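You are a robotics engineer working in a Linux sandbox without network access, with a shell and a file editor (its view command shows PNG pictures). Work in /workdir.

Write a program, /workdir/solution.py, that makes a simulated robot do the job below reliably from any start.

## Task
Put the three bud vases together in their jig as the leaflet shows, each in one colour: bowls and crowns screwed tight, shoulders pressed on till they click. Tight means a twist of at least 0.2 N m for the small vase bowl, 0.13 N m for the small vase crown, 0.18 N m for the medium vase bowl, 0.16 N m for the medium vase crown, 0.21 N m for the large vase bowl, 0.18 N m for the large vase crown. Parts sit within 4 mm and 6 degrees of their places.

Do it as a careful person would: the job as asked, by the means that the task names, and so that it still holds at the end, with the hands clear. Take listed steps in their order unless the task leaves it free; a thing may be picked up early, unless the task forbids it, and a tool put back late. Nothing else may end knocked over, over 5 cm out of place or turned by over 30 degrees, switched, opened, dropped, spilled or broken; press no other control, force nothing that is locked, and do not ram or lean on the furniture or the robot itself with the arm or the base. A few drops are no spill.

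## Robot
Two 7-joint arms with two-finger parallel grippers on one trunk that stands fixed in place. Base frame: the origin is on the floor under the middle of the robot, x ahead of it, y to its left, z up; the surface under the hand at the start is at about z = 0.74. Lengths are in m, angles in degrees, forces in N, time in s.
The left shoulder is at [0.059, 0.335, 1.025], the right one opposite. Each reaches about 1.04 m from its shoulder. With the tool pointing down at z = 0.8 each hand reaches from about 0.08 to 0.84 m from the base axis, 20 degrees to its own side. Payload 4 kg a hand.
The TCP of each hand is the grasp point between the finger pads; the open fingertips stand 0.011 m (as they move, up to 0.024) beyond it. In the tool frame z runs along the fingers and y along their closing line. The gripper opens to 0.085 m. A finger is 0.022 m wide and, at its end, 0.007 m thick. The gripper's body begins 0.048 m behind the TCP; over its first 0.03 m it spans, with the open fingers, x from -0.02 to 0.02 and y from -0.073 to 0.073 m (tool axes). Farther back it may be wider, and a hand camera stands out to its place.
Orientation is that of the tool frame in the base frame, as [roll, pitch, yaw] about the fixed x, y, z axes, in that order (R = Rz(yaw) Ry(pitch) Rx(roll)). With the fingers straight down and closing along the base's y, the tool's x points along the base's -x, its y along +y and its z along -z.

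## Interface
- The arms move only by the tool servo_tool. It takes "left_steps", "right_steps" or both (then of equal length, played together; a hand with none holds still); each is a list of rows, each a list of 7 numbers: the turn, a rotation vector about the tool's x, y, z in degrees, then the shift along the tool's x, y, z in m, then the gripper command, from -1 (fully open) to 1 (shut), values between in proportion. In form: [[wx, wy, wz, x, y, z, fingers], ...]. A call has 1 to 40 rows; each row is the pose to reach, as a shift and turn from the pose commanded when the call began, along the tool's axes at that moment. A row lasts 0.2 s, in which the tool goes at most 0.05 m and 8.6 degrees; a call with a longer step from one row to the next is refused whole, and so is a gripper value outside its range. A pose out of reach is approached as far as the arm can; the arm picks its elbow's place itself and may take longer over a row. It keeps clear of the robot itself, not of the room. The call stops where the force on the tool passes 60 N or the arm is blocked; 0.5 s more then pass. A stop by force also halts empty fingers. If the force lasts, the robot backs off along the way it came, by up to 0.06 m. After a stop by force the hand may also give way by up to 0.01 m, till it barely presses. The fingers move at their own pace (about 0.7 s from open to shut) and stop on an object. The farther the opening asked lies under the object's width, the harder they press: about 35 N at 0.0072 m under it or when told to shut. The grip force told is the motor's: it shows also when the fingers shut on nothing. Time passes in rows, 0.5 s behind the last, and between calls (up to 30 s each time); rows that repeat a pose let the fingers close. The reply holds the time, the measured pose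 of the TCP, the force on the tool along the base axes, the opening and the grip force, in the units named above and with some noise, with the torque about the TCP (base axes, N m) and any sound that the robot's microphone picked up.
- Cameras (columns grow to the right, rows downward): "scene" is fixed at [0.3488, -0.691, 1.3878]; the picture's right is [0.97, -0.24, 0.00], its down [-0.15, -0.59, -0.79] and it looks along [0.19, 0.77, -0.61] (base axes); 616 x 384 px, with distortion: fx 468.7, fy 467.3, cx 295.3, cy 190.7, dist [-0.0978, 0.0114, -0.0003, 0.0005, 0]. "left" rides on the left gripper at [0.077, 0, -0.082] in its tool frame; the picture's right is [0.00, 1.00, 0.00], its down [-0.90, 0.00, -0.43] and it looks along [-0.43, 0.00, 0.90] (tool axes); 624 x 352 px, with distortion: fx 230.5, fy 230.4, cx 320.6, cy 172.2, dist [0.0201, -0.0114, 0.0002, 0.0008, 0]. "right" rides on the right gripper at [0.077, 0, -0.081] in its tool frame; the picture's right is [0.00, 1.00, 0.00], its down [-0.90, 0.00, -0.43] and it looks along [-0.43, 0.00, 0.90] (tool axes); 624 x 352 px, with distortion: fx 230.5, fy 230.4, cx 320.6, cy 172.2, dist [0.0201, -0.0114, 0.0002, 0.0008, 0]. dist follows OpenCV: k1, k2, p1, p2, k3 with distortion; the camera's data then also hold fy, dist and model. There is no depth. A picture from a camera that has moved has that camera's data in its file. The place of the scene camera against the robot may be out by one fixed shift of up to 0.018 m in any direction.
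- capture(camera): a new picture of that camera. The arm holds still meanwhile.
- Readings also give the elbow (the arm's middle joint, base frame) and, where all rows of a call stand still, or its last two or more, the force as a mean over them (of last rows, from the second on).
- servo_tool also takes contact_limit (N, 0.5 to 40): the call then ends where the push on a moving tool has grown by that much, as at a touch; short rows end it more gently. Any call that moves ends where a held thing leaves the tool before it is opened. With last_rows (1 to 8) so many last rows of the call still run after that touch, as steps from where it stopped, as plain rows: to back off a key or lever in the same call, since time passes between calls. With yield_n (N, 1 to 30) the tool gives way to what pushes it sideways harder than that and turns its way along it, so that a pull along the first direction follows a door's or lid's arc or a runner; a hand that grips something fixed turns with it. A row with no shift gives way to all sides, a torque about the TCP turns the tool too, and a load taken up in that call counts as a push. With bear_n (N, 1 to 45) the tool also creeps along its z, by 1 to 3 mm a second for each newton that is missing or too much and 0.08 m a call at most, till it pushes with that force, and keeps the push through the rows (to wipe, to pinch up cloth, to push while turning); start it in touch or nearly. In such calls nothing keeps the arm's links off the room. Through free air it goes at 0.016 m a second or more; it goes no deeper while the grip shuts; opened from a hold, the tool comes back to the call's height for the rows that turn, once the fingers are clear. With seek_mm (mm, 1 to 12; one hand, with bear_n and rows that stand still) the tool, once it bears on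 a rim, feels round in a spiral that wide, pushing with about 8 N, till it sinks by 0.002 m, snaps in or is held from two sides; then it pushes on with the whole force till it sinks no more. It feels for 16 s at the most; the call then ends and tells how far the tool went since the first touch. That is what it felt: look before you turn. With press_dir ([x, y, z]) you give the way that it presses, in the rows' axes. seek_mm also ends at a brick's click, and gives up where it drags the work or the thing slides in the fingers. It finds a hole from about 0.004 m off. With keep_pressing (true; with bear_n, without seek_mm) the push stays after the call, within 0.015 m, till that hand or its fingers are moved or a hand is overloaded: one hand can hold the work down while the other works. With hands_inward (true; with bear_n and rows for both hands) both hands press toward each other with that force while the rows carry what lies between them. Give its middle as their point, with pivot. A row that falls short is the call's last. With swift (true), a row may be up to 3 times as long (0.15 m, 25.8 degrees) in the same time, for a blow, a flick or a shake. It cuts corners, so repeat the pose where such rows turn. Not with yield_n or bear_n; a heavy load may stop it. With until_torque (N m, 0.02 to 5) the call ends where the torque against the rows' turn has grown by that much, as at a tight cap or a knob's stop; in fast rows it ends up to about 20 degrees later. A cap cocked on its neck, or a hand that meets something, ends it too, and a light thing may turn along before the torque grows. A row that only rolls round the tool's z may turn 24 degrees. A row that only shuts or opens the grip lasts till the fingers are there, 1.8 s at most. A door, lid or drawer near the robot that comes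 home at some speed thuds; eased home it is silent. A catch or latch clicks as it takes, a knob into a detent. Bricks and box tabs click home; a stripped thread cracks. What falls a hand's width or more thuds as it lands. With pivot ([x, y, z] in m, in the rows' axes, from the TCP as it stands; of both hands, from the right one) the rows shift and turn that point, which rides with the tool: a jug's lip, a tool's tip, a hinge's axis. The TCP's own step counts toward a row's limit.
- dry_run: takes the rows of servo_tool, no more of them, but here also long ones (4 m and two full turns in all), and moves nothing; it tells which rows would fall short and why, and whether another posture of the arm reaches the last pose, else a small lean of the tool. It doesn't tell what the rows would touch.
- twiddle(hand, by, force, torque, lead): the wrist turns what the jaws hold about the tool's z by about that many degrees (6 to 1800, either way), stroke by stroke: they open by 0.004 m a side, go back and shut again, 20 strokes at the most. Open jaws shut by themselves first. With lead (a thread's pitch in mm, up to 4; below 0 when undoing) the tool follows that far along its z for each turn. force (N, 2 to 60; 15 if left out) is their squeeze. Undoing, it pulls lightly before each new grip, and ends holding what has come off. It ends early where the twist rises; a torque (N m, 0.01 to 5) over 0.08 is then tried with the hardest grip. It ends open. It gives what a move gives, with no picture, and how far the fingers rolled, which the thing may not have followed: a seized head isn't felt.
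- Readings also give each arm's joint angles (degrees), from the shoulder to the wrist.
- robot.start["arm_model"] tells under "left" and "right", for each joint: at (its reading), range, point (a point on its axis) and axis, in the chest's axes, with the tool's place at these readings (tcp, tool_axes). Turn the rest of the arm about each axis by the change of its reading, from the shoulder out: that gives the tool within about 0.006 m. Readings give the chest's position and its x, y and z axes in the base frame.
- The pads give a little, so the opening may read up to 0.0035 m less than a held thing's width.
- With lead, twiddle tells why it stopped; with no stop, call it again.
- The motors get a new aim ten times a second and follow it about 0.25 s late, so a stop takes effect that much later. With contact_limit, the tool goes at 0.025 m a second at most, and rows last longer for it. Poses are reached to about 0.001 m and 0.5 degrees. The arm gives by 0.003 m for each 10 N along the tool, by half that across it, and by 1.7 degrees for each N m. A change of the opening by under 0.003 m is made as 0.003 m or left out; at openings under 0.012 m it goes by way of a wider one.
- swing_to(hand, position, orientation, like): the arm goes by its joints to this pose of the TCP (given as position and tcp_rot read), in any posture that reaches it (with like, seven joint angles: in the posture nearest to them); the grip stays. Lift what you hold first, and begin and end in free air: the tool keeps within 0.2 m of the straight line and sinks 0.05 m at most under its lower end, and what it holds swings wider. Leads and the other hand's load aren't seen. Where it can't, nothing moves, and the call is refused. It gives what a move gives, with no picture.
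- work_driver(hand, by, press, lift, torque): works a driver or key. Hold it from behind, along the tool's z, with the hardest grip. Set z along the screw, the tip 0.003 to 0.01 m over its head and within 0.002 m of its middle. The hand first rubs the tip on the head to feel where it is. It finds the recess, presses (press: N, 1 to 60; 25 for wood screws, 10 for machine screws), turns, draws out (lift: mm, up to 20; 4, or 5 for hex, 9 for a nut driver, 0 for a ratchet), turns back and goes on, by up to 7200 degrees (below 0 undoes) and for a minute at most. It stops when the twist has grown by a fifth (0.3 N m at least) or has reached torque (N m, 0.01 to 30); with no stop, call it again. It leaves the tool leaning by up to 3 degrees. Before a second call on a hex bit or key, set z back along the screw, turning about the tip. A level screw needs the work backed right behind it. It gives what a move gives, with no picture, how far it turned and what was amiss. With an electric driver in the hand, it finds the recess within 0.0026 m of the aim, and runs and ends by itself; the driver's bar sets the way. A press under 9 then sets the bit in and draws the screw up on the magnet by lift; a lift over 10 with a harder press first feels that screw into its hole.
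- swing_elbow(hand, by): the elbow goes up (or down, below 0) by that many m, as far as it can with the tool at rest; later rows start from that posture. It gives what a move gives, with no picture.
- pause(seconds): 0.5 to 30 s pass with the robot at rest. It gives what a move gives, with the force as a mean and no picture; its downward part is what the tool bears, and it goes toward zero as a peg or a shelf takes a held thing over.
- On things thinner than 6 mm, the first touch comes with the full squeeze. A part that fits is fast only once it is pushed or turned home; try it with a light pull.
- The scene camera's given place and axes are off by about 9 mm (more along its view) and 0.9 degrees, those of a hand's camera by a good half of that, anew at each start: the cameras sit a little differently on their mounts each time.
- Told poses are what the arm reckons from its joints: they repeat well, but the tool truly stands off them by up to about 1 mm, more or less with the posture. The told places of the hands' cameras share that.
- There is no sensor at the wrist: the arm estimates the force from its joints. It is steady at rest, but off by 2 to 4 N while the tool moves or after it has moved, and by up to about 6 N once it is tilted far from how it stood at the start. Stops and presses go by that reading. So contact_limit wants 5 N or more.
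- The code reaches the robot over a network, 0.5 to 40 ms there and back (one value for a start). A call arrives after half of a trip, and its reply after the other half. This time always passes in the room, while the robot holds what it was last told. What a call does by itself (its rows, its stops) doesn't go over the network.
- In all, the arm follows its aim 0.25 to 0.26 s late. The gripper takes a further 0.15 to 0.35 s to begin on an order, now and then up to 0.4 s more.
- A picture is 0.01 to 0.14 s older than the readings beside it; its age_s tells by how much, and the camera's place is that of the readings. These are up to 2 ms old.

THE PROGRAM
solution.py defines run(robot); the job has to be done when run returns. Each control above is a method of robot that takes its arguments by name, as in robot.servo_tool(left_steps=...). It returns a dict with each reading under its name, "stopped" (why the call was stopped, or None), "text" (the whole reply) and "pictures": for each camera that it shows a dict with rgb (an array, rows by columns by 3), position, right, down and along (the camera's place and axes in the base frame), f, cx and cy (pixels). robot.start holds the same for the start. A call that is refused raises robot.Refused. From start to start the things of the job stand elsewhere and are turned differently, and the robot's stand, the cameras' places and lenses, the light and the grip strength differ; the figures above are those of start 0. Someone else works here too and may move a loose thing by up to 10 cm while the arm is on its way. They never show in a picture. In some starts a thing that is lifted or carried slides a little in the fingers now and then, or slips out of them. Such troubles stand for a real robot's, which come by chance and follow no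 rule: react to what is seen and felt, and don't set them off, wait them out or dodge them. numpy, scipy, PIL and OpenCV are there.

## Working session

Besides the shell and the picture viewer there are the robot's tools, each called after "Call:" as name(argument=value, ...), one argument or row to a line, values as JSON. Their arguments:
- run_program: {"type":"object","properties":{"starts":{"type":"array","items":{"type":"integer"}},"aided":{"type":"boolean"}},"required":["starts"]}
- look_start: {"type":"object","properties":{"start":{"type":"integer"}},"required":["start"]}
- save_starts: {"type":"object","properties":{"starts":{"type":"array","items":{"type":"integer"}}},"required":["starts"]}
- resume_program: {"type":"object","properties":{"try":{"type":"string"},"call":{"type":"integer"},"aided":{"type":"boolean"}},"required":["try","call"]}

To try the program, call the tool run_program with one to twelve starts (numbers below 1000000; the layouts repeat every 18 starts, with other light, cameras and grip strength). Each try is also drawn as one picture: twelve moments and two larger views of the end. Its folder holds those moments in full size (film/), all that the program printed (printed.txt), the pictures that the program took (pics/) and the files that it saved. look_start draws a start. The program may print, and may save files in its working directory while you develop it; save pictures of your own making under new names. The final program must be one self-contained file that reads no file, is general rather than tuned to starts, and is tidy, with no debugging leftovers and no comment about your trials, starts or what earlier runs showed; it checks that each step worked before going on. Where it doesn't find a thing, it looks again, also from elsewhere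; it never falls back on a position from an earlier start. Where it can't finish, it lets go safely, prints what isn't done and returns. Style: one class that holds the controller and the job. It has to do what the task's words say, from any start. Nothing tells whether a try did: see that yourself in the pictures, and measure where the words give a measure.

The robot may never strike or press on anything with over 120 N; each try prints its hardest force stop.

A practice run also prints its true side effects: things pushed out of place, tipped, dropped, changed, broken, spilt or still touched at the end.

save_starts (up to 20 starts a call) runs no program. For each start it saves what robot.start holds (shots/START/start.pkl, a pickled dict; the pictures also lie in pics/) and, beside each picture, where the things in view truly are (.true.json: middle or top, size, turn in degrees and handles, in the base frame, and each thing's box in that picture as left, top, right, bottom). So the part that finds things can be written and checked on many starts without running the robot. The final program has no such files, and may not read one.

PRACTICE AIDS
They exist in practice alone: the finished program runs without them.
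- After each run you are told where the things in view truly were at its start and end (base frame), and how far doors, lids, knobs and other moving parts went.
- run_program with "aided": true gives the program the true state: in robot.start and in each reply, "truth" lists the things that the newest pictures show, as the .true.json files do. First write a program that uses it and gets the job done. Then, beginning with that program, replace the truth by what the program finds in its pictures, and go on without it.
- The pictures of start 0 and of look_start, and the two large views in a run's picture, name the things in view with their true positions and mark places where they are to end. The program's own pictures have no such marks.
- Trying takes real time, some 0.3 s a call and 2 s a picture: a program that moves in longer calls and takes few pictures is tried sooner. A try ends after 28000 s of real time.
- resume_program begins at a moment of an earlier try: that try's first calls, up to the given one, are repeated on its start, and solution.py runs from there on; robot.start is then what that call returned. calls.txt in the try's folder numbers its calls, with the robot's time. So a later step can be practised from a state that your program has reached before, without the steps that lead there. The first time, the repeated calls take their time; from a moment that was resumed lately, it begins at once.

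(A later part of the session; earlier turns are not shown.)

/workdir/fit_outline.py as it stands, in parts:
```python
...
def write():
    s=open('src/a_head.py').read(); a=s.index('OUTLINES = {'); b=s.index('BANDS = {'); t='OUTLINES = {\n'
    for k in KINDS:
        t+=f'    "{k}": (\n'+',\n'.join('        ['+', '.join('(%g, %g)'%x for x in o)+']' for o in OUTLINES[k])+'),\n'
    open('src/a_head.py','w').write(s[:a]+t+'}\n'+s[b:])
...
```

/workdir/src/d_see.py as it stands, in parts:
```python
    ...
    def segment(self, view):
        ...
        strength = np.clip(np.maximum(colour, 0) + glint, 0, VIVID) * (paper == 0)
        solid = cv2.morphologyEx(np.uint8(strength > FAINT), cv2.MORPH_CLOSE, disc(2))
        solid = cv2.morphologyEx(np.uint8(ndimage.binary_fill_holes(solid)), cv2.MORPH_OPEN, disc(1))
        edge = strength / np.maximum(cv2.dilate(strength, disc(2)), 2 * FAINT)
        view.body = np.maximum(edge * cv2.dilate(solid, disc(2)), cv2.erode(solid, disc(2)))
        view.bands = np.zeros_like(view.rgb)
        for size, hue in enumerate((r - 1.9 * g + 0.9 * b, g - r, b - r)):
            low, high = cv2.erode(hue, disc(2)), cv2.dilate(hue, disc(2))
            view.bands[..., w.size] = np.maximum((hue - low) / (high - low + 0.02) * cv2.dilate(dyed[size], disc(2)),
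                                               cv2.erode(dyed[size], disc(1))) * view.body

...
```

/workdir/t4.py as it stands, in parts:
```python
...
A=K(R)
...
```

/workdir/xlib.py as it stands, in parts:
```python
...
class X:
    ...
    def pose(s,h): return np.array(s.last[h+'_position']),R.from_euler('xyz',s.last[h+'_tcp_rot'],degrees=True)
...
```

```bash
cd /workdir && cat src/e_find.py src/f_plan.py
```

```text
    # ------------------------------------------------------------------ finding parts

    def nearest(self, views, point, count=4):
        """The closest views that show a point."""
        views = [view for view in views if (point - view.camera[:3, 3]) @ view.camera[:3, 2] > 0.05
                 and sample(np.uint8(view.clear), self.project(view, point[None, None])).all()]
        return sorted(views, key=lambda view: np.linalg.norm(view.camera[:3, 3] - point))[:count]

    def refit(self, part, pose, views, blurs=(2.5, 0.8)):
        """Slide and turn a resting part to where the views show it; returns its pose and the likeness."""
        turns = part.kind == "foot" or 5 < tilt_of(pose) < 175
        motion, likeness = self.fit([(part, pose)], views, [10, 10, 0, 0, 0, 20 * turns], self.known(part), blurs=blurs)
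        return motion @ pose, likeness

    def strays(self, views):
        """The middles of the lumps of brass that the views agree on and that no known part explains."""
        centre = self.jig["left"][:3, 3]
        points = centre + np.r_[box_points([[-0.34, -0.62, 0.006], [0.5, 0.62, 0.012]], 0.006),
                                box_points([[-0.34, -0.62, 0.02], [0.5, 0.62, 0.032]], 0.006),
                                box_points([[-0.05, -0.15, 0.04], [0.05, 0.15, 0.2]], 0.006)]
        votes = np.zeros(len(points))
        for view in views:
            box = (0, 0, *view.body.shape[::-1])
            placed = [(part, part.pose) for part in self.known()
                      if (part.pose[:3, 3] - view.camera[:3, 3]) @ view.camera[:3, 2] > 0.05]
            clear = view.clear & ~self.dots(view) & (cv2.dilate(self.draw(view, placed, box, 1)[..., 0], disc(3)) == 0)
            verdict = np.pad(clear * np.where(cv2.dilate(view.body, disc(1)) > 0.4, 1, -99), 1)
            column, row = np.int32(np.clip(self.project(view, points) + 1.5, 0, np.add(box[2:], 1))).T
            depth = (points - view.camera[:3, 3]) @ view.camera[:3, 2]
            votes += verdict[row, column] * ((depth > 0.05) & (depth < 0.6))
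            points, votes = points[votes >= 0], votes[votes >= 0]
        inside = cv2.erode(np.uint8(self.ground), disc(3))[cells(points)] > 0
        points, lumps = points[inside & (votes >= 2)], []
        density = np.zeros(MAP_SHAPE, np.float32)
        np.add.at(density, cells(points), 1)
        density = cv2.GaussianBlur(density, (0, 0), 2)[cells(points)]
        while len(points) and density.max() > 0.2:
            distance = np.linalg.norm(points[:, :2] - points[density.argmax(), :2], axis=1)
            lumps.append(points[distance < 0.025].mean(0))
            points, density = points[distance > 0.032], density[distance > 0.032]
        return lumps

    def identify(self, lump, views, tumbled):
        """Which missing part, and in which pose, best explains a lump: (likeness, part, pose)."""
        def best(guesses):
            rated = [(self.fit([guess], views[:2], [0] * 6, self.known(), blurs=(1,))[1] or -9, *guess)
                     for guess in guesses]
            return [guess for _, *guess in sorted(rated, key=lambda entry: -entry[0])[:5]]

        views, results = self.nearest(views, lump), []
        for part, pose in best((part, frame([*lump[:2], TABLE], [0, 0, yaw])) for part in self.missing()
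                               for yaw in ((0, 30) if part.kind == "foot" else (0,))):
            pose, likeness = self.refit(part, pose, views, (5, 2.5, 0.8))
            results.append((likeness or 0, part, pose))
        if tumbled:
            turns = [(0, 0), (180, 0), *product((60, 90, 120), range(0, 360, 30))]
            for part, pose in best((part, frame(lump, [0, 0, yaw]) @ frame(turn=[0, tilt, 0])
                                    @ frame([0, 0, -part.height / 2])) for part in self.missing() for tilt, yaw in turns):
                loose = [15, 15, 15, 40, 40, 20 * (part.kind == "foot")]
                pose = self.fit([(part, pose)], views, loose, self.known(), pose, (6, 3, 1))[0] @ pose
                pose, likeness = self.refit(part, self.at_rest(part, pose), views, (0.8,))
                results.append(((likeness or 0) - 0.04, part, pose))
        return max(results, key=lambda result: result[0])

    @staticmethod
    def at_rest(part, pose):
        """A fitted pose, made true where the part evidently stands on an end or touches the table."""
        centre, yaw, tilt = middle(part, pose), heading(pose[:3, 0]), tilt_of(pose)
        if tilt < 12 or tilt > 168:
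            over = 180 * (tilt > 90 and part.kind != "stem")
            pose = frame(centre, [0, 0, yaw]) @ frame(turn=[over, 0, 0]) @ frame([0, 0, -part.height / 2])
        gap = min(apply(pose, part.skin)[:, 2].min(), pose[2, 3]) - TABLE
        return shifted(pose, [0, 0, -gap]) if gap < 0.005 else pose

    def seated(self, part, views):
        """Whether the views show a missing part on its seat."""
        vase, seat = self.vase(part), self.seat(part)
        if not all(self.on_seat(below) for below in vase):
            return False
        placed = [(below, below.pose) for below in vase] + [(part, seat)]
        windows = [self.window(view, placed, self.known(*vase)) for view in self.nearest(views, middle(part, seat))]
        windows = [w for w in windows if w]
        return bool(windows) and self.likeness(placed, windows) > max(self.likeness(placed[:-1], windows), 0.55)

    def recognise(self, views):
        """Check the loose parts against the views, and find the missing ones among the stray brass."""
        self.map_bench(views)
        for part in self.known():
            close = [view for view in self.nearest(views, middle(part, part.pose))
                     if np.linalg.norm(view.camera[:3, 3] - part.pose[:3, 3]) < 0.42]
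            if not self.on_seat(part) and len(close) >= 2:
                pose, likeness = self.refit(part, part.pose, close)
                if likeness is not None:
                    part.pose = pose if likeness > 0.6 else None
        for tumbled, least in ((False, 0.8), (False, 0.76), (True, 0.72), (True, 0.56)):
            for part in self.missing() if tumbled else []:
                if self.seated(part, views):
                    part.pose = self.seat(part)
            for lump in self.strays(views)[:4 + 3 * len(self.missing())] if self.missing() else []:
                if self.missing() and not self.taken(lump):
                    likeness, part, pose = self.identify(lump, views, tumbled)
                    if likeness > least and not self.taken(middle(part, pose)):
                        part.pose, part.turned, part.clicked, part.joined = pose, 0, False, False
        self.map_bench([])
        tall = cv2.morphologyEx(np.uint8(~self.ground), cv2.MORPH_OPEN, np.ones((15, 15), np.uint8))
        tall[:cells(self.jig["left"][:3, 3])[0]] = 0
        self.blocked = np.maximum.accumulate(tall, 0) > 0

    def taken(self, point):
        """Whether a point lies well within a known part."""
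        return any(np.linalg.norm(point - middle(part, part.pose)) < 0.8 * part.radius + 0.008 for part in self.known())

    def missing(self):
        return [part for part in self.parts if part.pose is None and part not in self.abandoned]

    def lose(self, part, why="is to be looked for"):
        """Forget where a part is; returns the error that tells why."""
        self.trail, part.pose = np.r_[part.pose[:2, 3], TABLE + 0.015], None
        return RuntimeError(f"the {part.name} {why}")

    def map_bench(self, views):
        """Learn how far the table's top goes, and where the wall is."""
        spots = np.dstack([*(np.indices(MAP_SHAPE) * CELL + MAP_CORNER[:, None, None]), np.full(MAP_SHAPE, TABLE)])
        for view in views:
            share, way = cv2.blur(np.float32(view.table), (7, 7)), spots - view.camera[:3, 3]
            vote = np.float32(share > 0.95) - (share < 0.6) * cv2.erode(np.uint8(view.clear & (view.body < 0.1)), disc(6))
            near = (way @ view.camera[:3, 2] > 0.1) & (np.linalg.norm(way, axis=2) < 0.6)
            self.bench += sample(vote, self.project(view, spots)) * near
        self.bench[self.relief(0.012) > TABLE + MM] = 99
        ground = ndimage.binary_fill_holes(cv2.morphologyEx(np.uint8(self.bench > 0.5), cv2.MORPH_CLOSE, disc(5)))
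        labels = ndimage.label(ground)[0]
        self.ground = labels == labels[cells(self.jig["left"][:3, 3])]
        rows = self.ground.sum(0)
        self.wall = max(self.wall, spots[0, rows > 0.4 * rows.max(), 1].max())

    def sweep(self, hand, turn=0):
        """Views of this hand's half of the bench."""
        views = []
        for x, y, pitch in ((-0.17, 0.1, 15), (-0.02, 0.12, 15), (0.13, 0.1, 40),
                            (0.13, 0.36, 40), (-0.02, 0.36, 15), (-0.17, 0.36, 15)):
            place = self.jig[hand][:3, 3] + [x, y * SIDE[hand], 0.2]
            place[1] = min(place[1], self.wall - 0.16)
            for lean in (pitch, pitch - 15):
                if self.travel(hand, self.within_reach(hand, tool_pose(place, turn * SIDE[hand], lean))):
                    views.append(self.look(hand))
                    self.map_bench(views[-1:])
                    break
        return views

    def inspect(self, point, distance):
        """Up to three views of a point, from different sides."""
        hand = min(SIDE, key=lambda hand: self.stretch(hand, tool_pose(point, 0)) - 0.05 * (hand == self.busy))
        views, self.opening[hand] = [], OPEN
        for yaw, pitch in ((-115, -10), (0, -10), (115, -10), (0, 20), (-60, 30), (60, 30), (0, 50), (-30, 50), (30, 50)):
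            pose = tool_pose(point, yaw + self.bearing(hand, point), pitch) @ frame([0, 0, -distance])
            pose = self.within_reach(hand, pose)
            sight = apply(np.linalg.inv(pose), point) - EYE
            if (len(views) < 3 and sight @ [-0.43, 0, 0.9] > 0.87 * np.linalg.norm(sight)
                    and self.rise(self.walled(self.relief(0.024), 0), apply(pose, gripper_points(OPEN))) < 0.1
                    and self.travel(hand, pose)):
                views.append(self.look(hand))
        return views

    def search(self, views=()):
        """Find the missing parts: in these views or about their last place, then all over the bench, twice."""
        for turn in (None, 0, 25):
            if not self.missing():
                return
            if turn is not None:
                views = self.sweep("left", turn) + self.sweep("right", turn)
            elif not views and self.trail is not None:
                views = self.inspect(self.trail, 0.17)
            self.recognise(views)
            for lump in self.strays(views)[:3] if self.missing() else []:
                if self.missing():
                    self.recognise(self.inspect(lump, 0.12))

    def survey(self):
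        """Calibrate both cameras, find the parts and map the bench."""
        self.find_jig()
        for hand in SIDE:
            self.unwind(hand)
            self.square_up(hand)
        self.busy, views = "right", []
        for hand in SIDE:
            own = self.calibrate(hand) + self.sweep(hand)
            self.solve_mount(hand, own)
            views += own
        self.bench[:] = 0
        self.search(views)

    # ------------------------------------------------------------------ planning

    def vase(self, part):
        """The parts that belong beneath this one, from the foot up."""
        return self.parts[part.size:3 * KINDS.index(part.kind):3]

    def seat(self, part, hand="left"):
        """The pose at which a part belongs."""
        height = sum(STEPS[below.kind][part.size] for below in self.vase(part)) * MM
        return shifted(self.jig[hand] @ frame(self.dot(part.size) + [0, 0, height], [0, 0, 30]), self.play[part.size])

    def on_seat(self, part):
        return (part.pose is not None and part is not self.load and tilt_of(part.pose) < 1
                and abs(part.pose[:3, 3] - self.seat(part)[:3, 3]).max() < 0.004)

    def seated_tool(self, hand, part, held, yaw):
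        """The tool's pose, at about this yaw, that brings a held part onto its seat."""
        seat, grip = self.seat(part, hand), np.linalg.inv(held)
        turn = wrap(yaw - yaw_of(seat @ grip))
        return seat @ frame(turn=[0, 0, 60 * round(turn / 60) if part.kind == "foot" else turn]) @ grip

    @staticmethod
    def lowest(pose, points):
        return apply(pose, points)[:, 2].min()

    def hold(self, part, yaw, pitch, turn):
        """A grip on a part from this side, with which it can be set down after pitching by turn; or None."""
        pads = [(GRIP_DEPTH[part.kind], 0), *product((8, 5, 3), (0, 4, -4, 7, -7))]
        for heights, (depth, across) in product(GRIPS[part.kind], pads):
            height = heights[part.size] * MM
            tool = tool_pose(apply(part.pose, [0, 0, height]), yaw, pitch)
            breadth = 2 * abs(apply(np.linalg.inv(tool) @ part.pose, part.skin)[:, 1])
            width = round(breadth[abs(part.skin[:, 2] - height) < 0.003].max(), 3)
            tool = tool @ frame([across * MM, 0, depth * MM - tip_reach(width)])
            held, turned = np.linalg.inv(tool) @ part.pose, tool @ frame(turn=[0, turn, 0])
            skin, boxes = apply(held, part.skin), np.sort(gripper_boxes(width + 0.002), 1)
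            bottom = self.lowest(tool, gripper_points(width))
            if (bottom > TABLE + 0.002 and self.lowest(turned, gripper_points(width)) > self.lowest(turned, skin) - 0.003
                    and not ((skin > boxes[:, :1]) & (skin < boxes[:, 1:])).all(2).any()):
                passed = breadth[apply(part.pose, part.skin)[:, 2] > bottom].max()
                return SimpleNamespace(tool=tool, held=held, yaw=None, width=width, opening=round(np.clip(passed + 0.016, 0.03, OPEN), 3))
        return None

    def grasps(self, part, options):
        """The grasps that the arms can make, best first, from options of (cost, hand, yaw, pitch, turn)."""
        skip = [part] + (self.vase(part) if self.on_seat(part) else [])
        reliefs = [(cost, self.walled(self.relief(margin, skip=skip), spare))
                   for cost, margin, spare in ((0, 0.02, 3), (0.8, 0.012, 2), (2.5, 0.004, 1))]
        queue, holds, seen = [], {}, set()
        for index, (cost, hand, yaw, pitch, _) in enumerate(options):
            stretch = self.stretch(hand, tool_pose(middle(part, part.pose) + [0, 0, 0.09], yaw, pitch))
            if stretch < 0.735:
                cost += abs(wrap(yaw - self.bearing(hand, part.pose[:3, 3]))) / 150 + max(stretch - 0.67, 0) * 40
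                cost += 0.3 * (hand != self.busy) + sum(0.4 * (abs(wrap(yaw - old)) < 25) for old in part.tried)
                queue += [(cost + extra, index, relief) for extra, relief in reliefs]
        for _, index, relief in sorted(queue, key=lambda entry: entry[0]):
            _, hand, yaw, pitch, turn = options[index]
            if index not in holds:
                holds[index] = self.hold(part, yaw, pitch, turn)
            plan = holds[index]
            if plan and index not in seen and self.rise(relief, apply(plan.tool, gripper_points(plan.opening))) <= 0:
                seen.add(index)
                plan.hand, plan.pitch = hand, pitch + turn
                plan.angles = self.rehearse(hand, self.tool(hand), self.angles(hand), [plan.tool], plan.opening)
                if plan.angles is not None:
                    yield plan

    def rehearse(self, hand, start, angles, goals, width, load=None):
        """The joint angles after a route to the first goal and straight moves through them all, or None."""
        route = self.route(hand, start, angles, goals[0], width, load, 1)
        return route and self.follow(hand, self.between(hand, [route[0][-1], *goals]), route[1], 1)

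    def joiners(self, part):
        """The hands that reach a part's seat well."""
        above = tool_pose(self.seat(part)[:3, 3] + [0, 0, 0.09], 0)
        stretches = {hand: self.stretch(hand, above) for hand in SIDE}
        return [hand for hand in SIDE if stretches[hand] <= max(0.7, min(stretches.values()))]

    def headroom(self, part):
        """How far what a part goes onto stands up above its seat."""
        below = self.vase(part)
        tops = [self.seat(other)[2, 3] + other.height for other in below] + [TABLE + JIG_TOP]
        return max(tops) - self.seat(part)[2, 3]

    def plan_joining(self, part):
        """A way to take an upright part from straight above and bring it to its seat, or None."""
        if tilt_of(part.pose) > 1:
            return None
        options = [(0, hand, yaw + self.bearing(hand, part.pose[:3, 3]), 0, 0) for hand in self.joiners(part)
                   for yaw in range(-30 if self.on_seat(part) else -140, 141, 10)]
        reliefs = [self.walled(self.relief(margin, skip=[part, *self.vase(part)]), 1) for margin in (0.012, 0.004)]
        twist = START_TURN * (part.kind in TIGHT)
        for plan in islice(self.grasps(part, options), 12):
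            if self.on_seat(part):
                return plan
            for relief, plan.yaw in product(reliefs, sorted(range(-90, 91, 15), key=abs)):
                goal = self.seated_tool(plan.hand, part, plan.held, plan.yaw)
                above = shifted(goal, [0, 0, self.headroom(part) + 0.016])
                goals = [above @ frame(ASIDE), above, goal, goal @ frame(turn=[0, 0, twist])]
                if (abs(wrap(yaw_of(goal) - self.bearing(plan.hand, goal[:3, 3])) - twist) < 150
                        and self.rise(relief, apply(goal, gripper_points(plan.opening))) <= 0
                        and self.rehearse(plan.hand, plan.tool, plan.angles, goals, plan.width,
                                          (part, plan.held)) is not None):
                    return plan
        return None

    def spots(self, part, hands, avoid=None):
        """Free places on the table for a part, first those close by where one of these hands takes it with ease."""
        free = cv2.erode(np.uint8(self.ground), disc(15)) & (self.walled(self.relief(0, skip=[part]), 6) <= TABLE)
        centre = self.jig["left"][:3, 3]
        spots = centre + box_points([[-0.2, -0.46, 0], [0.36, 0.46, 0]], 0.02)
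        room = ndimage.distance_transform_edt(free)[cells(spots)] * CELL - part.radius

        def distance(point):
            return np.linalg.norm((spots - point)[:, :2], axis=1)

        awkward = np.min([np.maximum(abs(distance(self.shoulder[hand]) - 0.5) - 0.12, 0)
                          + np.maximum(0.3 - distance(self.rest_pose(OTHER[hand])[:3, 3]), 0) for hand in hands], 0)
        awkward += np.maximum(spots[:, 1] + 0.25 - self.wall, 0)
        awkward += 0 if avoid is None else np.maximum(0.18 - distance(avoid), 0)
        cost = distance(part.pose[:3, 3]) + 20 * awkward + 8 * np.maximum(0.05 - room, 0)
        return [spots[i] for i in np.argsort(cost) if room[i] > 0.015 and awkward[i] < 0.03]

    def plan_putting(self, part, plan, spots):
        """Add to a plan the tool's pose that sets the held part down at one of these spots; returns whether it can."""
        hand, relief = plan.hand, self.walled(self.relief(0.012, skip=[part]), 2)
        skin, points = apply(plan.held, part.skin), gripper_points(plan.opening)

        def goals(spot):
            for yaw in sorted(range(-120, 121, 20), key=abs):
                goal = tool_pose([0, 0, 0], yaw + self.bearing(hand, spot), plan.pitch)
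                bottom = min(self.lowest(goal, skin), self.lowest(goal, gripper_points(plan.width)) - 0.002)
                goal = shifted(goal, spot - [*middle(part, goal @ plan.held)[:2], bottom])
                if (0.38 < self.stretch(hand, shifted(goal, [0, 0, 0.09])) < 0.69
                        and self.rise(relief, apply(goal, points)) <= 0):
                    yield goal

        resting, failed = self.rest_pose(OTHER[hand])[:3, 3], []
        for spot in spots:
            if np.linalg.norm((spot - resting)[:2]) > 0.24 and all(np.linalg.norm(spot - old) > 0.06 for old in failed):
                for plan.goal in islice(goals(spot), 3):
                    if self.rehearse(hand, plan.tool, plan.angles, [plan.goal], plan.width, (part, plan.held)) is not None:
                        return True
                    failed.append(spot)
                if len(failed) > 14:
                    break
        return False

    def plan_moving(self, part, hands, avoid=None):
        """A way to set a part down, as upright as can be, where one of these hands takes it with ease; or None."""
        tilt, lean, options = tilt_of(part.pose), heading(part.pose[:3, 2]), []
        for hand in SIDE:
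            around = self.bearing(hand, part.pose[:3, 3]) + np.arange(-140, 141, 10)
            sides = [(lean, 1), (lean + 180, -1)] if 1 < tilt < 179 else product(around, (1, -1) if tilt > 90 else (0,))
            for (yaw, sign), pitch in product(sides, range(PITCHES[0], PITCHES[1] + 1, 5)):
                room = abs(PITCHES[sign > 0] - pitch)
                for turn in {min(tilt, room), min(max(tilt - 15, 0), room), 0} if sign else (0,):
                    left = tilt - turn
                    cost = min((left / 12) ** 2, 9) + max(left - 90, 0) / 3 + (abs(pitch) + abs(pitch + sign * turn)) / 25
                    options.append((cost, hand, yaw, pitch, sign * turn))
        spots = self.spots(part, hands, avoid)
        return next((plan for plan in islice(self.grasps(part, options), 40) if self.plan_putting(part, plan, spots)), None)
```

```bash
cd /workdir && cat src/g_handle.py src/h_join.py src/i_job.py; cat mkdev.py devlog.py dev.py rp.py t_plan.py
```

```text
    # ------------------------------------------------------------------ taking and setting down

    def confirm(self, part, view):
        """Measure a part's place from close by; returns how far that is from where it was thought to be."""
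        if self.on_seat(part):
            return np.zeros(3)
        before, (pose, likeness) = middle(part, part.pose), self.refit(part, part.pose, [view])
        if likeness is None and not self.opening[view.hand]:
            return np.zeros(3)
        if (likeness or 0) < 0.55:
            raise self.lose(part, "is not where it was")
        part.pose = pose
        return middle(part, pose) - before

    def pick(self, part, plan):
        """Take a part as planned; returns False if it has moved so far that a new plan is due."""
        hand, tool = plan.hand, plan.tool
        self.opening[hand] = plan.opening
        part.tried.append(yaw_of(tool))
        if not self.travel(hand, tool):
            raise RuntimeError(f"there is no way to the {part.name}")
        shift = self.confirm(part, self.look(hand))
        if np.linalg.norm(shift) > 0.005:
            return False
        tool = shifted(tool, shift)
        self.move(hand, shifted(tool, [0, 0, self.tool(hand)[2, 3] - tool[2, 3]]))
        if self.lower(hand, tool, 9, 0.005):
            raise self.lose(part, "is not where it was, or something is in the way")
        shift = self.confirm(part, self.look(hand))
        if np.linalg.norm(shift) > 0.005:
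            return False
        self.settle(hand, shifted(tool, shift))
        self.grip(hand, 0)
        if not -0.006 < self.width(hand) - plan.width < 0.004 or self.width(hand) < plan.width / 2:
            self.grip(hand, plan.opening)
            raise self.lose(part, "is not between the fingers")
        self.confirm(part, self.look(hand))
        part.held, part.width, self.load = np.linalg.inv(self.tool(hand)) @ part.pose, plan.width, part
        return True

    def release(self, hand):
        part, self.load = self.load, None
        part.pose = self.tool(hand) @ part.held
        self.grip(hand, max(part.width + 0.016, 0.03))

    def put(self, part, plan):
        """Set the held part down on the table."""
        if not self.travel(plan.hand, plan.goal):
            raise RuntimeError(f"there is no way to set the {part.name} down")
        self.lower(plan.hand, shifted(plan.goal, [0, 0, -0.003]), 6, 0.002)
        self.release(plan.hand)
        part.pose = self.at_rest(part, part.pose)
        if tilt_of(part.pose) > 1:
            self.grip(plan.hand, OPEN)
            self.lose(part)

    def let_go(self):
        """After a setback: set down what is held, or open the empty fingers a little."""
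        hand, part = self.busy, self.load
        if part:
            tool = self.tool(hand)
            part.pose, part.turned = tool @ part.held, 0
            plan = SimpleNamespace(hand=hand, tool=tool, angles=self.angles(hand), pitch=pitch_of(tool), held=part.held,
                                   width=part.width, opening=round(min(part.width + 0.016, OPEN), 3))
            if self.plan_putting(part, plan, self.spots(part, [hand])):
                self.put(part, plan)
            else:
                self.lower(hand, shifted(tool, [0, 0, TABLE - self.lowest(part.pose, part.skin) - 0.003]), 6, 0.002)
                self.release(hand)
                self.lose(part)
        elif hand and not self.opening[hand]:
            self.grip(hand, self.width(hand) + 0.012)

    # ------------------------------------------------------------------ joining

    def measure(self, hand, vase, views):
        """Measure how a vase stands in its pocket; returns the likeness."""
        placed = [(part, self.seat(part, hand)) for part in vase]
        motion, likeness = self.fit(placed, views, [3, 3, 0, 0, 0, 0], self.known(*vase))
        if (likeness or 0) > 0.45:
            self.play[vase[0].size] += motion[:3, 3]
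            for part in vase:
                part.pose = self.seat(part, hand)
        return likeness or 0

    def gap(self, hand, part):
        """How far, in mm, the held part is above where it comes to rest on its seat."""
        return (self.tool(hand) @ part.held - self.seat(part, hand))[2, 3] / MM - TRAVEL[part.kind][part.size]

    def offer(self, part, plan):
        """Bring the held part over its seat and lower it until it rests there."""
        hand, vase, headroom = plan.hand, self.vase(part), self.headroom(part)

        def over(height):
            return shifted(self.seated_tool(hand, part, part.held, plan.yaw), [0, 0, height])

        if not self.travel(hand, over(headroom + 0.016) @ frame(ASIDE)):
            raise RuntimeError(f"there is no way to the seat of the {part.name}")
        views = [self.look(hand)] if vase else []
        self.move(hand, over(headroom + 0.016), step=0.02)
        if vase and self.measure(hand, vase, views + [self.look(hand)]) <= 0.45:
            self.let_go()
            raise [self.lose(below, "is not seen on its seat") for below in vase][-1]
        self.settle(hand, over(headroom + 0.004))
        self.lower(hand, over(-0.005), 6, 0.002)
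        gap = self.gap(hand, part)
        if gap > SLACK[part.kind]:
            self.servo(hand, [self.tool(hand)] * 4, bear_n=10, seek_mm=3)
            gap = self.gap(hand, part) + 1      # the pads give by a millimetre under this push
        if not -4.5 < gap < SLACK[part.kind]:
            raise RuntimeError(f"the {part.name} does not go into its place")

    def press(self, hand, part):
        """Push the held shoulder down until it clicks."""
        for force in (26, 34, 42):
            if not part.clicked:
                self.servo(hand, [self.tool(hand)] * 8, bear_n=force)
        if not part.clicked:
            raise RuntimeError(f"the {part.name} does not click")
        self.release(hand)

    def twiddle(self, hand, part, by):
        """Turn a part on its thread, stroke by stroke; returns the reply's text."""
        self.reading = self.robot.twiddle(hand=hand, by=by, lead=LEADS[part.size] * (1 if by > 0 else -1),
                                          **({"torque": TIGHT[part.kind][part.size] + 0.17} if by > 0 else {"force": 40}))
        rolled = re.search(r"fingers rolled: (-?[\d.]+)", self.reading["text"])
        part.turned += np.copysign(float(rolled.group(1)), by) if rolled else 0
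        return self.reading["text"]

    def screw(self, hand, part):
        """Start the held part on its thread, and turn it until it is tight after the thread's whole length."""
        start = self.tool(hand)
        self.servo(hand, [start @ frame(turn=[0, 0, turn]) for turn in np.linspace(0, START_TURN, 14)], bear_n=5)
        part.pose, part.turned, self.load = self.seat(part, hand), part.turned + START_TURN, None
        self.opening[hand] = min(part.width + 0.016, OPEN)
        for _ in range(4):
            text = self.twiddle(hand, part, THREAD[part.kind] + 180)
            if "hold nothing" in text:
                raise self.lose(part, "has left the fingers")
            if re.search("twist at the wrist rose|turns too hard", text):
                if part.turned > 0.7 * THREAD[part.kind]:
                    return self.grip(hand, self.opening[hand])
                break
        self.twiddle(hand, part, -THREAD[part.kind] - 360)
        self.grip(hand, 0)
        self.load = part
        raise RuntimeError(f"the {part.name} does not run on its thread")

    def join(self, part, plan):
        """Join the held part to its vase, and lift the hand off it."""
        hand = plan.hand
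        if plan.yaw is not None:
            self.offer(part, plan)
        if part.kind in TIGHT:
            self.screw(hand, part)
        elif part.kind == "shoulder":
            self.press(hand, part)
        else:
            self.release(hand)
        part.pose, part.joined = self.seat(part, hand), True
        print(f"joined the {part.name}")
        if self.travel(hand, self.tool(hand)):
            self.square_up(hand)

    # ------------------------------------------------------------------ the job

    def rearrange(self, part):
        """Set a part down afresh so that it can be joined; where it is hemmed in, take a neighbour away."""
        plan = self.plan_moving(part, self.joiners(part))
        if not plan and self.busy:
            self.park()
            plan = self.plan_moving(part, self.joiners(part))
        place = middle(part, part.pose)
        crowd = sorted(self.known(part), key=lambda other: np.linalg.norm(middle(other, other.pose) - place))
        for other in crowd:
            if not plan and not self.on_seat(other) and np.linalg.norm(middle(other, other.pose) - place) < 0.14:
                part, plan = other, self.plan_moving(other, self.joiners(other), place)
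        if not plan:
            self.recognise(self.inspect(place, 0.12))
            raise RuntimeError(f"the {part.name} cannot be taken")
        if self.pick(part, plan):
            self.put(part, plan)

    def advance(self, part):
        """Take the next step toward joining a part."""
        if tilt_of(part.pose) > 1:
            rough, part.pose = part.pose, None
            self.recognise(self.inspect(middle(part, rough), 0.1))
            part.pose = rough if part.pose is None else part.pose
        plan = self.plan_joining(part)
        if not plan:
            self.rearrange(part)
        elif self.pick(part, plan):
            self.join(part, plan)

    def assemble(self):
        """Join the parts in the leaflet's order; a vase whose next part cannot be joined is left as it is."""
        attempts = Counter()
        while due := [part for part in self.parts if not (part.joined or part in self.abandoned)]:
            part = due[0]
            attempts[part.name] += 1
            try:
                self.let_go()
                self.search()
                if part.pose is None:
                    attempts[part.name] += ATTEMPTS // 3
                    raise RuntimeError(f"the {part.name} is not found")
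                if all(below.joined for below in self.vase(part)):
                    self.advance(part)
            except (RuntimeError, self.robot.Refused) as trouble:
                print(f"setback: {trouble}")
            if attempts[part.name] >= ATTEMPTS and not part.joined:
                print(f"gave up on the {part.name}")
                self.abandoned += [other for other in due if other.size == part.size]

    def run(self):
        for steps in ((self.survey, self.assemble), (self.let_go,), (self.park,)):
            try:
                for step in steps:
                    step()
            except (RuntimeError, self.robot.Refused) as trouble:
                print(f"stopped: {trouble}")
        undone = [part.name for part in self.parts if not part.joined]
        print("not joined: " + ", ".join(undone) if undone else "all three vases are put together")


def run(robot):
    VaseAssembler(robot).run()
"""solution.py = the program plus (dev only) a log that goes to log.txt"""
import sys
exec(open('build.py').read())
s=open('vase.py').read()
if 'final' not in sys.argv:
    s=s[:s.index('def run(robot):')]+'''def run(robot):
    import sys, contextlib; sys.path.insert(0, '/workdir'); import devlog
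    with open('log.txt', 'w') as f, contextlib.redirect_stdout(f):
        devlog.main(robot, SimpleNamespace(**globals()))
    print(''.join(l for l in open('log.txt') if l.startswith(('stopped', 'not joined', 'all three')) or 'END' in l or 'Error' in l))
'''
open('solution.py','w').write(s)
"""Development only: the assembler with a log that compares its beliefs with the truth (when aided)."""
import time, traceback, numpy as np, dev
MAXT=2000
class Cut(Exception): pass
def make(V):
    globals().update({k:v for k,v in vars(V).items() if not k.startswith('__')})
    def sh(p): return p.name.replace(' vase','')
    def r(x,n=1): return np.round(np.asarray(x,float),n).tolist()
    def extra(rep): return [l[:230].replace('(left hand)','').replace('(right hand)','').replace(': the force on the tool changed by as much as was asked',' touch').split('; the commanded')[0] for l in rep['text'].split('\n') if not l.startswith(('left_','right_','chest','time_s','left joints','right joints','stops so far','hardest'))]
    class L(V.VaseAssembler):
        def log(s,*a): print('%6.1f #%d'%(s.reading['time_s'],s.robot.n),*a,flush=True)
        def err(s,part,pose):
            t=s.robot.truth.get(part.name)
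            if not t: return ''
            e='err%s tilt %s'%(r((middle(part,pose)-t['centre'])*1000),t.get('tilt'))
            if part.kind=='foot': e+=' dyaw %.1f'%((heading(pose[:3,0])-t['yaw']+30)%60-30)
            return e
        def fit(s,placed,*a,**k):
            s.last=super().fit(placed,*a,**k); return s.last
        def recognise(s,views):
            t=time.time(); m=s.missing(); old=[p.pose for p in s.parts]; super().recognise(views)
            s.log('recognise',len(views),'views %.0fs'%(time.time()-t),'missing',[sh(p) for p in s.missing()],'moved',[sh(p) for p,o in zip(s.parts,old) if o is not None and p.pose is not None and np.linalg.norm(o[:3,3]-p.pose[:3,3])>.004])
            if len(m)<5:
                for p in m:
                    if p.pose is not None: s.log('   found',sh(p),r(p.pose[:3,3],3),'tilt %.0f'%tilt_of(p.pose),s.err(p,p.pose))
            else: s.log('   jig',r(s.jig['left'][:2,3],4),r(s.jig['right'][:2,3],4),'wall %.3f'%s.wall,'tilted',[sh(p) for p in s.known() if tilt_of(p.pose)>1])
        def confirm(s,part,view):
            s.last=(None,None)
            try: d=super().confirm(part,view)
            except RuntimeError: s.log('   confirm LOST',s.last[1]); raise
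            s.log('   confirm %.2f'%(s.last[1] or 0),r(d[:2]*1000),s.err(part,part.pose),'w %.4f'%view.width); return d
        def pick(s,part,plan):
            s.log('PICK',sh(part),plan.hand,r(plan.tool[:3,3],3),'yaw %.0f pitch %.0f->%.0f'%(wrap(yaw_of(plan.tool)),pitch_of(plan.tool),plan.pitch),'w',plan.width,'to',r(plan.goal[:2,3],2) if hasattr(plan,'goal') else 'seat')
            return super().pick(part,plan)
        def measure(s,hand,vase,views):
            l=super().measure(hand,vase,views); s.log('   measure %.2f'%l,r(s.play[vase[0].size][:2]*1000),s.err(vase[-1],vase[-1].pose),'| held',s.err(s.load,s.tool(hand)@s.load.held)); return l
        def seated(s,part,views):
            t=super().seated(part,views)
            if t: s.log('   seated',sh(part))
            return t
        def plan_moving(s,part,*a):
            t=time.process_time(); p=super().plan_moving(part,*a); t=time.process_time()-t
            if t>2 or not p: s.log('   plan_moving',sh(part),bool(p),'%.1fs'%t)
            return p
        def servo(s,hand,poses,**o):
            part=s.load
            try: return super().servo(hand,poses,**o)
            finally:
                e=[x[:60] if 'as much as was asked' in x else x for x in extra(s.reading)]; near=part is not None and np.linalg.norm((s.tool(hand)@part.held-s.seat(part,hand))[:2,3])<.01
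                if (o and (near or e)) or e: s.log('   servo',o,'gap %.1f'%(s.gap(hand,part)) if near else '','F',s.reading[hand+'_force'],e)
                if hand=='left': s.tight=min(getattr(s,'tight',1),s.wall-s.reading['left_elbow'][1])
        def twiddle(s,hand,part,by):
            t=super().twiddle(hand,part,by); s.log('   twiddle',by,extra(s.reading)); return t
        def sweep(s,*a):
            s.sweeps=getattr(s,'sweeps',0)+1
            if s.sweeps>8: raise Cut('too many sweeps')
            return super().sweep(*a)
        def advance(s,part):
            part.tries=getattr(part,'tries',0)+1
            if s.reading['time_s']>MAXT or part.tries>8: raise Cut('cut off')
            return super().advance(part)
        def square_up(s,hand):
            q=s.angles(hand); super().square_up(hand)
            if (q!=s.angles(hand)).any(): s.log('   square_up',hand,r(q,0),r(s.angles(hand),0),extra(s.reading))
    return L
def main(robot,V):
    robot=dev.Recorder(robot); t=time.time(); A=make(V)(robot)
    try: A.run()
    except Cut as e: print('stopped: DEV',e)
    except Exception: traceback.print_exc(); print(traceback.format_exc())
    A.log('END real %.0fs cpu %.0fs elbow-wall %.3f'%(time.time()-t,time.process_time(),getattr(A,'tight',1)),{k:(v[0],round(v[1])) for k,v in robot.spent.items()})
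"""Development helpers: record every call, and replay a recording offline."""
import pickle, time, traceback, numpy as np, cv2, glob, json, os
class Recorder:
    def __init__(s, robot):
        s._r = robot; s.start = robot.start; s.Refused = robot.Refused; s.truth = {}; s.n = 0; s.twiddles = []
        s.f = open('calls.pkl', 'wb'); s._log('start', {}, robot.start, 0); s.spent = {}
    def _log(s, name, kw, rep, dt):
        d = rep
        if isinstance(rep, dict):
            d = dict(rep)
            d['pictures'] = {k: {**p, 'rgb': cv2.imencode('.png', p['rgb'])[1]} for k, p in rep.get('pictures', {}).items()}
            for t in rep.get('truth', []): s.truth[t['name']] = t
        pickle.dump((name, kw, d, dt), s.f); s.f.flush()
    def __getattr__(s, name):
        f = getattr(s._r, name)
        def g(**kw):
            t = time.time(); s.n += 1
            try: rep = f(**kw)
            except s.Refused as e:
                s._log(name, kw, 'REFUSED ' + str(e), 0); raise
            dt = time.time() - t; a = s.spent.setdefault(name, [0, 0]); a[0] += 1; a[1] += dt
            if name == 'twiddle': s.twiddles.append(rep)
            s._log(name, kw, rep, dt); return rep
        return g
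def load(path):
    out = []
    with open(os.path.join(path, 'calls.pkl'), 'rb') as f:
        while True:
            try: c = pickle.load(f)
            except (EOFError, pickle.UnpicklingError): return out
            out.append(c)
def unpack(rep):
    d = dict(rep); d['pictures'] = {k: {**p, 'rgb': cv2.imdecode(p['rgb'], 1)} for k, p in rep['pictures'].items()}; return d
class Diverged(BaseException): pass
class Replayer:
    class Refused(Exception): pass
        s.calls = load(path); s.n = 0; s.truth = {}; s.twiddles = []; s.spent = {}; s.start = s._get(s.calls[0][2])
    def _get(s, rep):
        for t in rep.get('truth', []): s.truth[t['name']] = t
        return unpack(rep)
    def __getattr__(s, name):
        def g(**kw):
            s.n += 1
            if s.n >= len(s.calls) or s.calls[s.n][0] != name: raise Diverged(f'{s.n} {name}')
            rep = s.calls[s.n][2]
            if isinstance(rep, str): raise s.Refused(rep)
            if name == 'twiddle': s.twiddles.append(rep)
            return s._get(rep)
        return g
"""replay a run offline; collects views. usage: from rp import *; A,views=replay(run, until_call)"""
import vase,dev,devlog,contextlib,io,sys
from vase import *
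np.set_printoptions(precision=3,suppress=True,linewidth=170)
def replay(run,until=10**9,quiet=True):
    R=dev.Replayer(run); R.calls=R.calls[:until+1]; L=devlog.make(vase); views={}
    class K(L):
        def look(s,h):
            v=super().look(h); views[R.n]=v; v.truth=dict(R.truth); return v
    A=K(R)
    try:
        with contextlib.redirect_stdout(io.StringIO() if quiet else sys.stdout): A.run()
    except dev.Diverged as e: print('diverged',e)
    return A,views
def tile(v,A=None,placed=None,crop=None,f=1.5):
    m=np.dstack([v.body]*3)*0.6; m=m*(1-v.bands.max(2,keepdims=True))+v.bands; m[~v.clear]*=.5; m[~v.clear]+=(0,.15,.15); m[v.table&(v.body<.1)&(v.free>0)]+=.12
    a=np.uint8(np.clip(v.rgb,0,255)); b=np.uint8(np.clip(m*255,0,255))
    if placed:
        d=A.draw(v,placed,(0,0,624,352),2)[...,0]>.5; e=d^(cv2.erode(np.uint8(d),disc(1))>0); b[e]=(255,0,255)
    if crop: a,b=[x[crop[1]:crop[3],crop[0]:crop[2]] for x in (a,b)]
    return cv2.resize(np.hstack([a,b])[...,::-1],None,fx=f,fy=f)
"""offline: plan every part of every layout from truth (arm states are simulated)"""
from vase import *
import pickle,glob,json,time,sys
np.set_printoptions(precision=3,suppress=True,linewidth=170)
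def setup(k):
    st=pickle.load(open(f'shots/{k}/start.pkl','rb')); A=VaseAssembler(SimpleNamespace(start=st)); A.find_jig(); t={}
    for f in glob.glob(f'shots/{k}/**/*.true.json',recursive=True):
        d=json.load(open(f))
        for e in (d if isinstance(d,list) else d['things']): t[e['name']]=e
    for p in A.parts: p.pose=frame([*t[p.name]['centre'][:2],TABLE],[0,0,t[p.name]['yaw']])
    j=A.jig['left'][:3,3]; A.wall=j[1]+.596; x,y=np.indices(MAP_SHAPE)*CELL+MAP_CORNER[:,None,None]
    A.blocked=((x>j[0]+.25)&(abs(y-j[1])<.235))|(x>j[0]+.46)|((abs(y-j[1])>.585)&(x>j[0]))
    P=np.array([p.pose[:2,3] for p in A.parts]); A.field=(P.min(0),P.max(0)); A.reading=dict(A.reading)
    for h in SIDE: rest(A,h)
    return A
def rest(A,h):
    R=A.rest_pose(h); b=A.bearing(h,R[:3,3]); q=np.array([-b*SIDE[h],10,0,100,0,70,b*SIDE[h]])
    for _ in range(15):
        T,p,a=A.linkage(h,q); J=np.r_[np.cross(a,T[:3,3]-p).T,a.T]; q=q+np.degrees(np.linalg.pinv(J)@np.r_[R[:3,3]-T[:3,3],np.radians(turn_of(R@np.linalg.inv(T)))])*.6
    A.reading.update({h+'_joint angles':q,h+'_position':R[:3,3],h+'_tcp_rot':Rotation.from_matrix(R[:3,:3]).as_euler('xyz',degrees=True)})
if __name__=='__main__':
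  for k in map(int,sys.argv[1:] or range(18)):
    A=setup(k); out=[]; t=time.time()
    for p in A.parts:
        s=''
        for n in range(4):
            plan=A.plan_joining(p)
            if plan: s+=plan.hand[0].upper()+'%d'%plan.yaw; break
            plan=A.plan_moving(p,A.joiners(p))
            if not plan: s+='FAIL'+str(p.pose[:2,3]-A.jig['left'][:2,3]); break
            s+='%s%d>'%(plan.hand[0],plan.pitch); p.pose=A.at_rest(p,plan.goal@plan.held)
        p.pose=A.seat(p); p.joined=True; out.append(s)
    print(k,A.jig['left'][:2,3],'%.0fs'%(time.time()-t),' '.join(out),flush=True)
```

```bash
cd /workdir && sed -i 's/view.bands\[..., w.size\] = np.maximum/view.bands[..., size] = np.maximum/' src/d_see.py && grep -n "w.size" src/*.py; python3 -m pyflakes --version; python3 - <<'E'
import re
s=open('t_plan.py').read()
s=s.replace("""    P=np.array([p.pose[:2,3] for p in A.parts]); A.field=(P.min(0),P.max(0)); A.reading=dict(A.reading)""","""    A.ground=~A.blocked&(x>j[0]-.3)&(abs(y-j[1])<.6); A.reading=dict(A.reading)""")
open('t_plan.py','w').write(s)
E
python3 mkdev.py && cat build.py && cat t4.py t5.py; ls runs | tail -20
```

```text
src/d_see.py:160:            bands = model[..., 1:] * (np.arange(3) == w.size)
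import glob
open('vase.py','w').write(''.join(open(f).read() for f in sorted(glob.glob('src/*.py'))))
from rp import *
import pickle,json
run=sys.argv[1]; n=int(sys.argv[2])
R=dev.Replayer(run); R.calls=R.calls[:n+1]; L=devlog.make(vase)
class Stop(BaseException): pass
class K(L):
    def recognise(s,views):
        s.views=views; raise Stop
A=K(R)
try:
    with contextlib.redirect_stdout(io.StringIO()): A.survey()
except Stop: pass
V=A.views
print(A.arm['left']['range'].tolist()); print(A.arm['left']['point'],A.arm['left']['at'])
T={k:np.array(t['centre']) for k,t in R.truth.items() if 'vase' in k}
import time; t=time.time()
lumps=A.strays(V); print(len(lumps),'lumps',time.time()-t)
for l in lumps:
    k=min(T,key=lambda k:np.linalg.norm(T[k][:2]-l[:2])); d=np.linalg.norm(T[k][:2]-l[:2])
    print(l,k if d<.03 else '-','%.3f'%d)
for k in T:
    if 'stem' in k:
        print(k,T[k]); ims=[]
        for v in V:
            px=A.project(v,T[k]); dep=(T[k]-v.camera[:3,3])@v.camera[:3,2]
            if dep>.05 and 0<=px[0]<624 and 0<=px[1]<352 and v.clear[int(px[1]),int(px[0])]:
                x,y=int(px[0]),int(px[1]); a=np.pad(tile(v,f=1),((20,20),(20,20),(0,0)))
                ims.append(cv2.resize(np.vstack([a[y:y+40,x:x+40],a[y:y+40,624+x:624+x+40]]),None,fx=2.5,fy=2.5,interpolation=cv2.INTER_CUBIC))
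        im=np.hstack(ims[:14]); im=np.pad(im,((0,4),(0,1400-im.shape[1]),(0,0))); T.setdefault; globals().setdefault('rows',[]).append(im)
cv2.imwrite(sys.argv[3],np.vstack(rows))
from rp import *
import pickle
ims=[]
for k,n in ((1,50),(5,50)):
    A,views=replay('runs/016_start%d'%k,n)
    m=np.zeros(MAP_SHAPE+(3,),np.uint8); m[A.bench>.5]=(90,90,90); m[A.bench<-.5]=(0,0,110); m[A.blocked]+=np.uint8((110,0,0)); m[A.relief(0,walls=False)>TABLE]=(0,200,255)
    ims.append(cv2.resize(m[::-1,::-1][:260,40:400],None,fx=2,fy=2,interpolation=cv2.INTER_NEAREST))
    if k==1: vs=[v for v in views.values()]
    S={a:getattr(A,a) for a in ('jig','mount','parts','bench','blocked','wall','field','busy','reading','opening')}; S['start']={k:v for k,v in A.robot.start.items() if k!='pictures'}
    pickle.dump(S,open('v/state%d.pkl'%k,'wb'))
sel=[np.uint8(np.clip(v.rgb,0,255))[...,::-1] for v in (vs[7],vs[8])]
cv2.imwrite('v/a.png',np.vstack([np.hstack(ims),cv2.resize(np.hstack(sel),(1440,406))]))
012_start17
012_start4
013_start1
013_start12
013_start13
013_start17
013_start3
013_start5
014_start0
014_start13
014_start3
015_start0
015_start13
015_start3
016_start0
016_start1
016_start12
016_start13
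016_start3
016_start5
python3.13: No module named pyflakes
```

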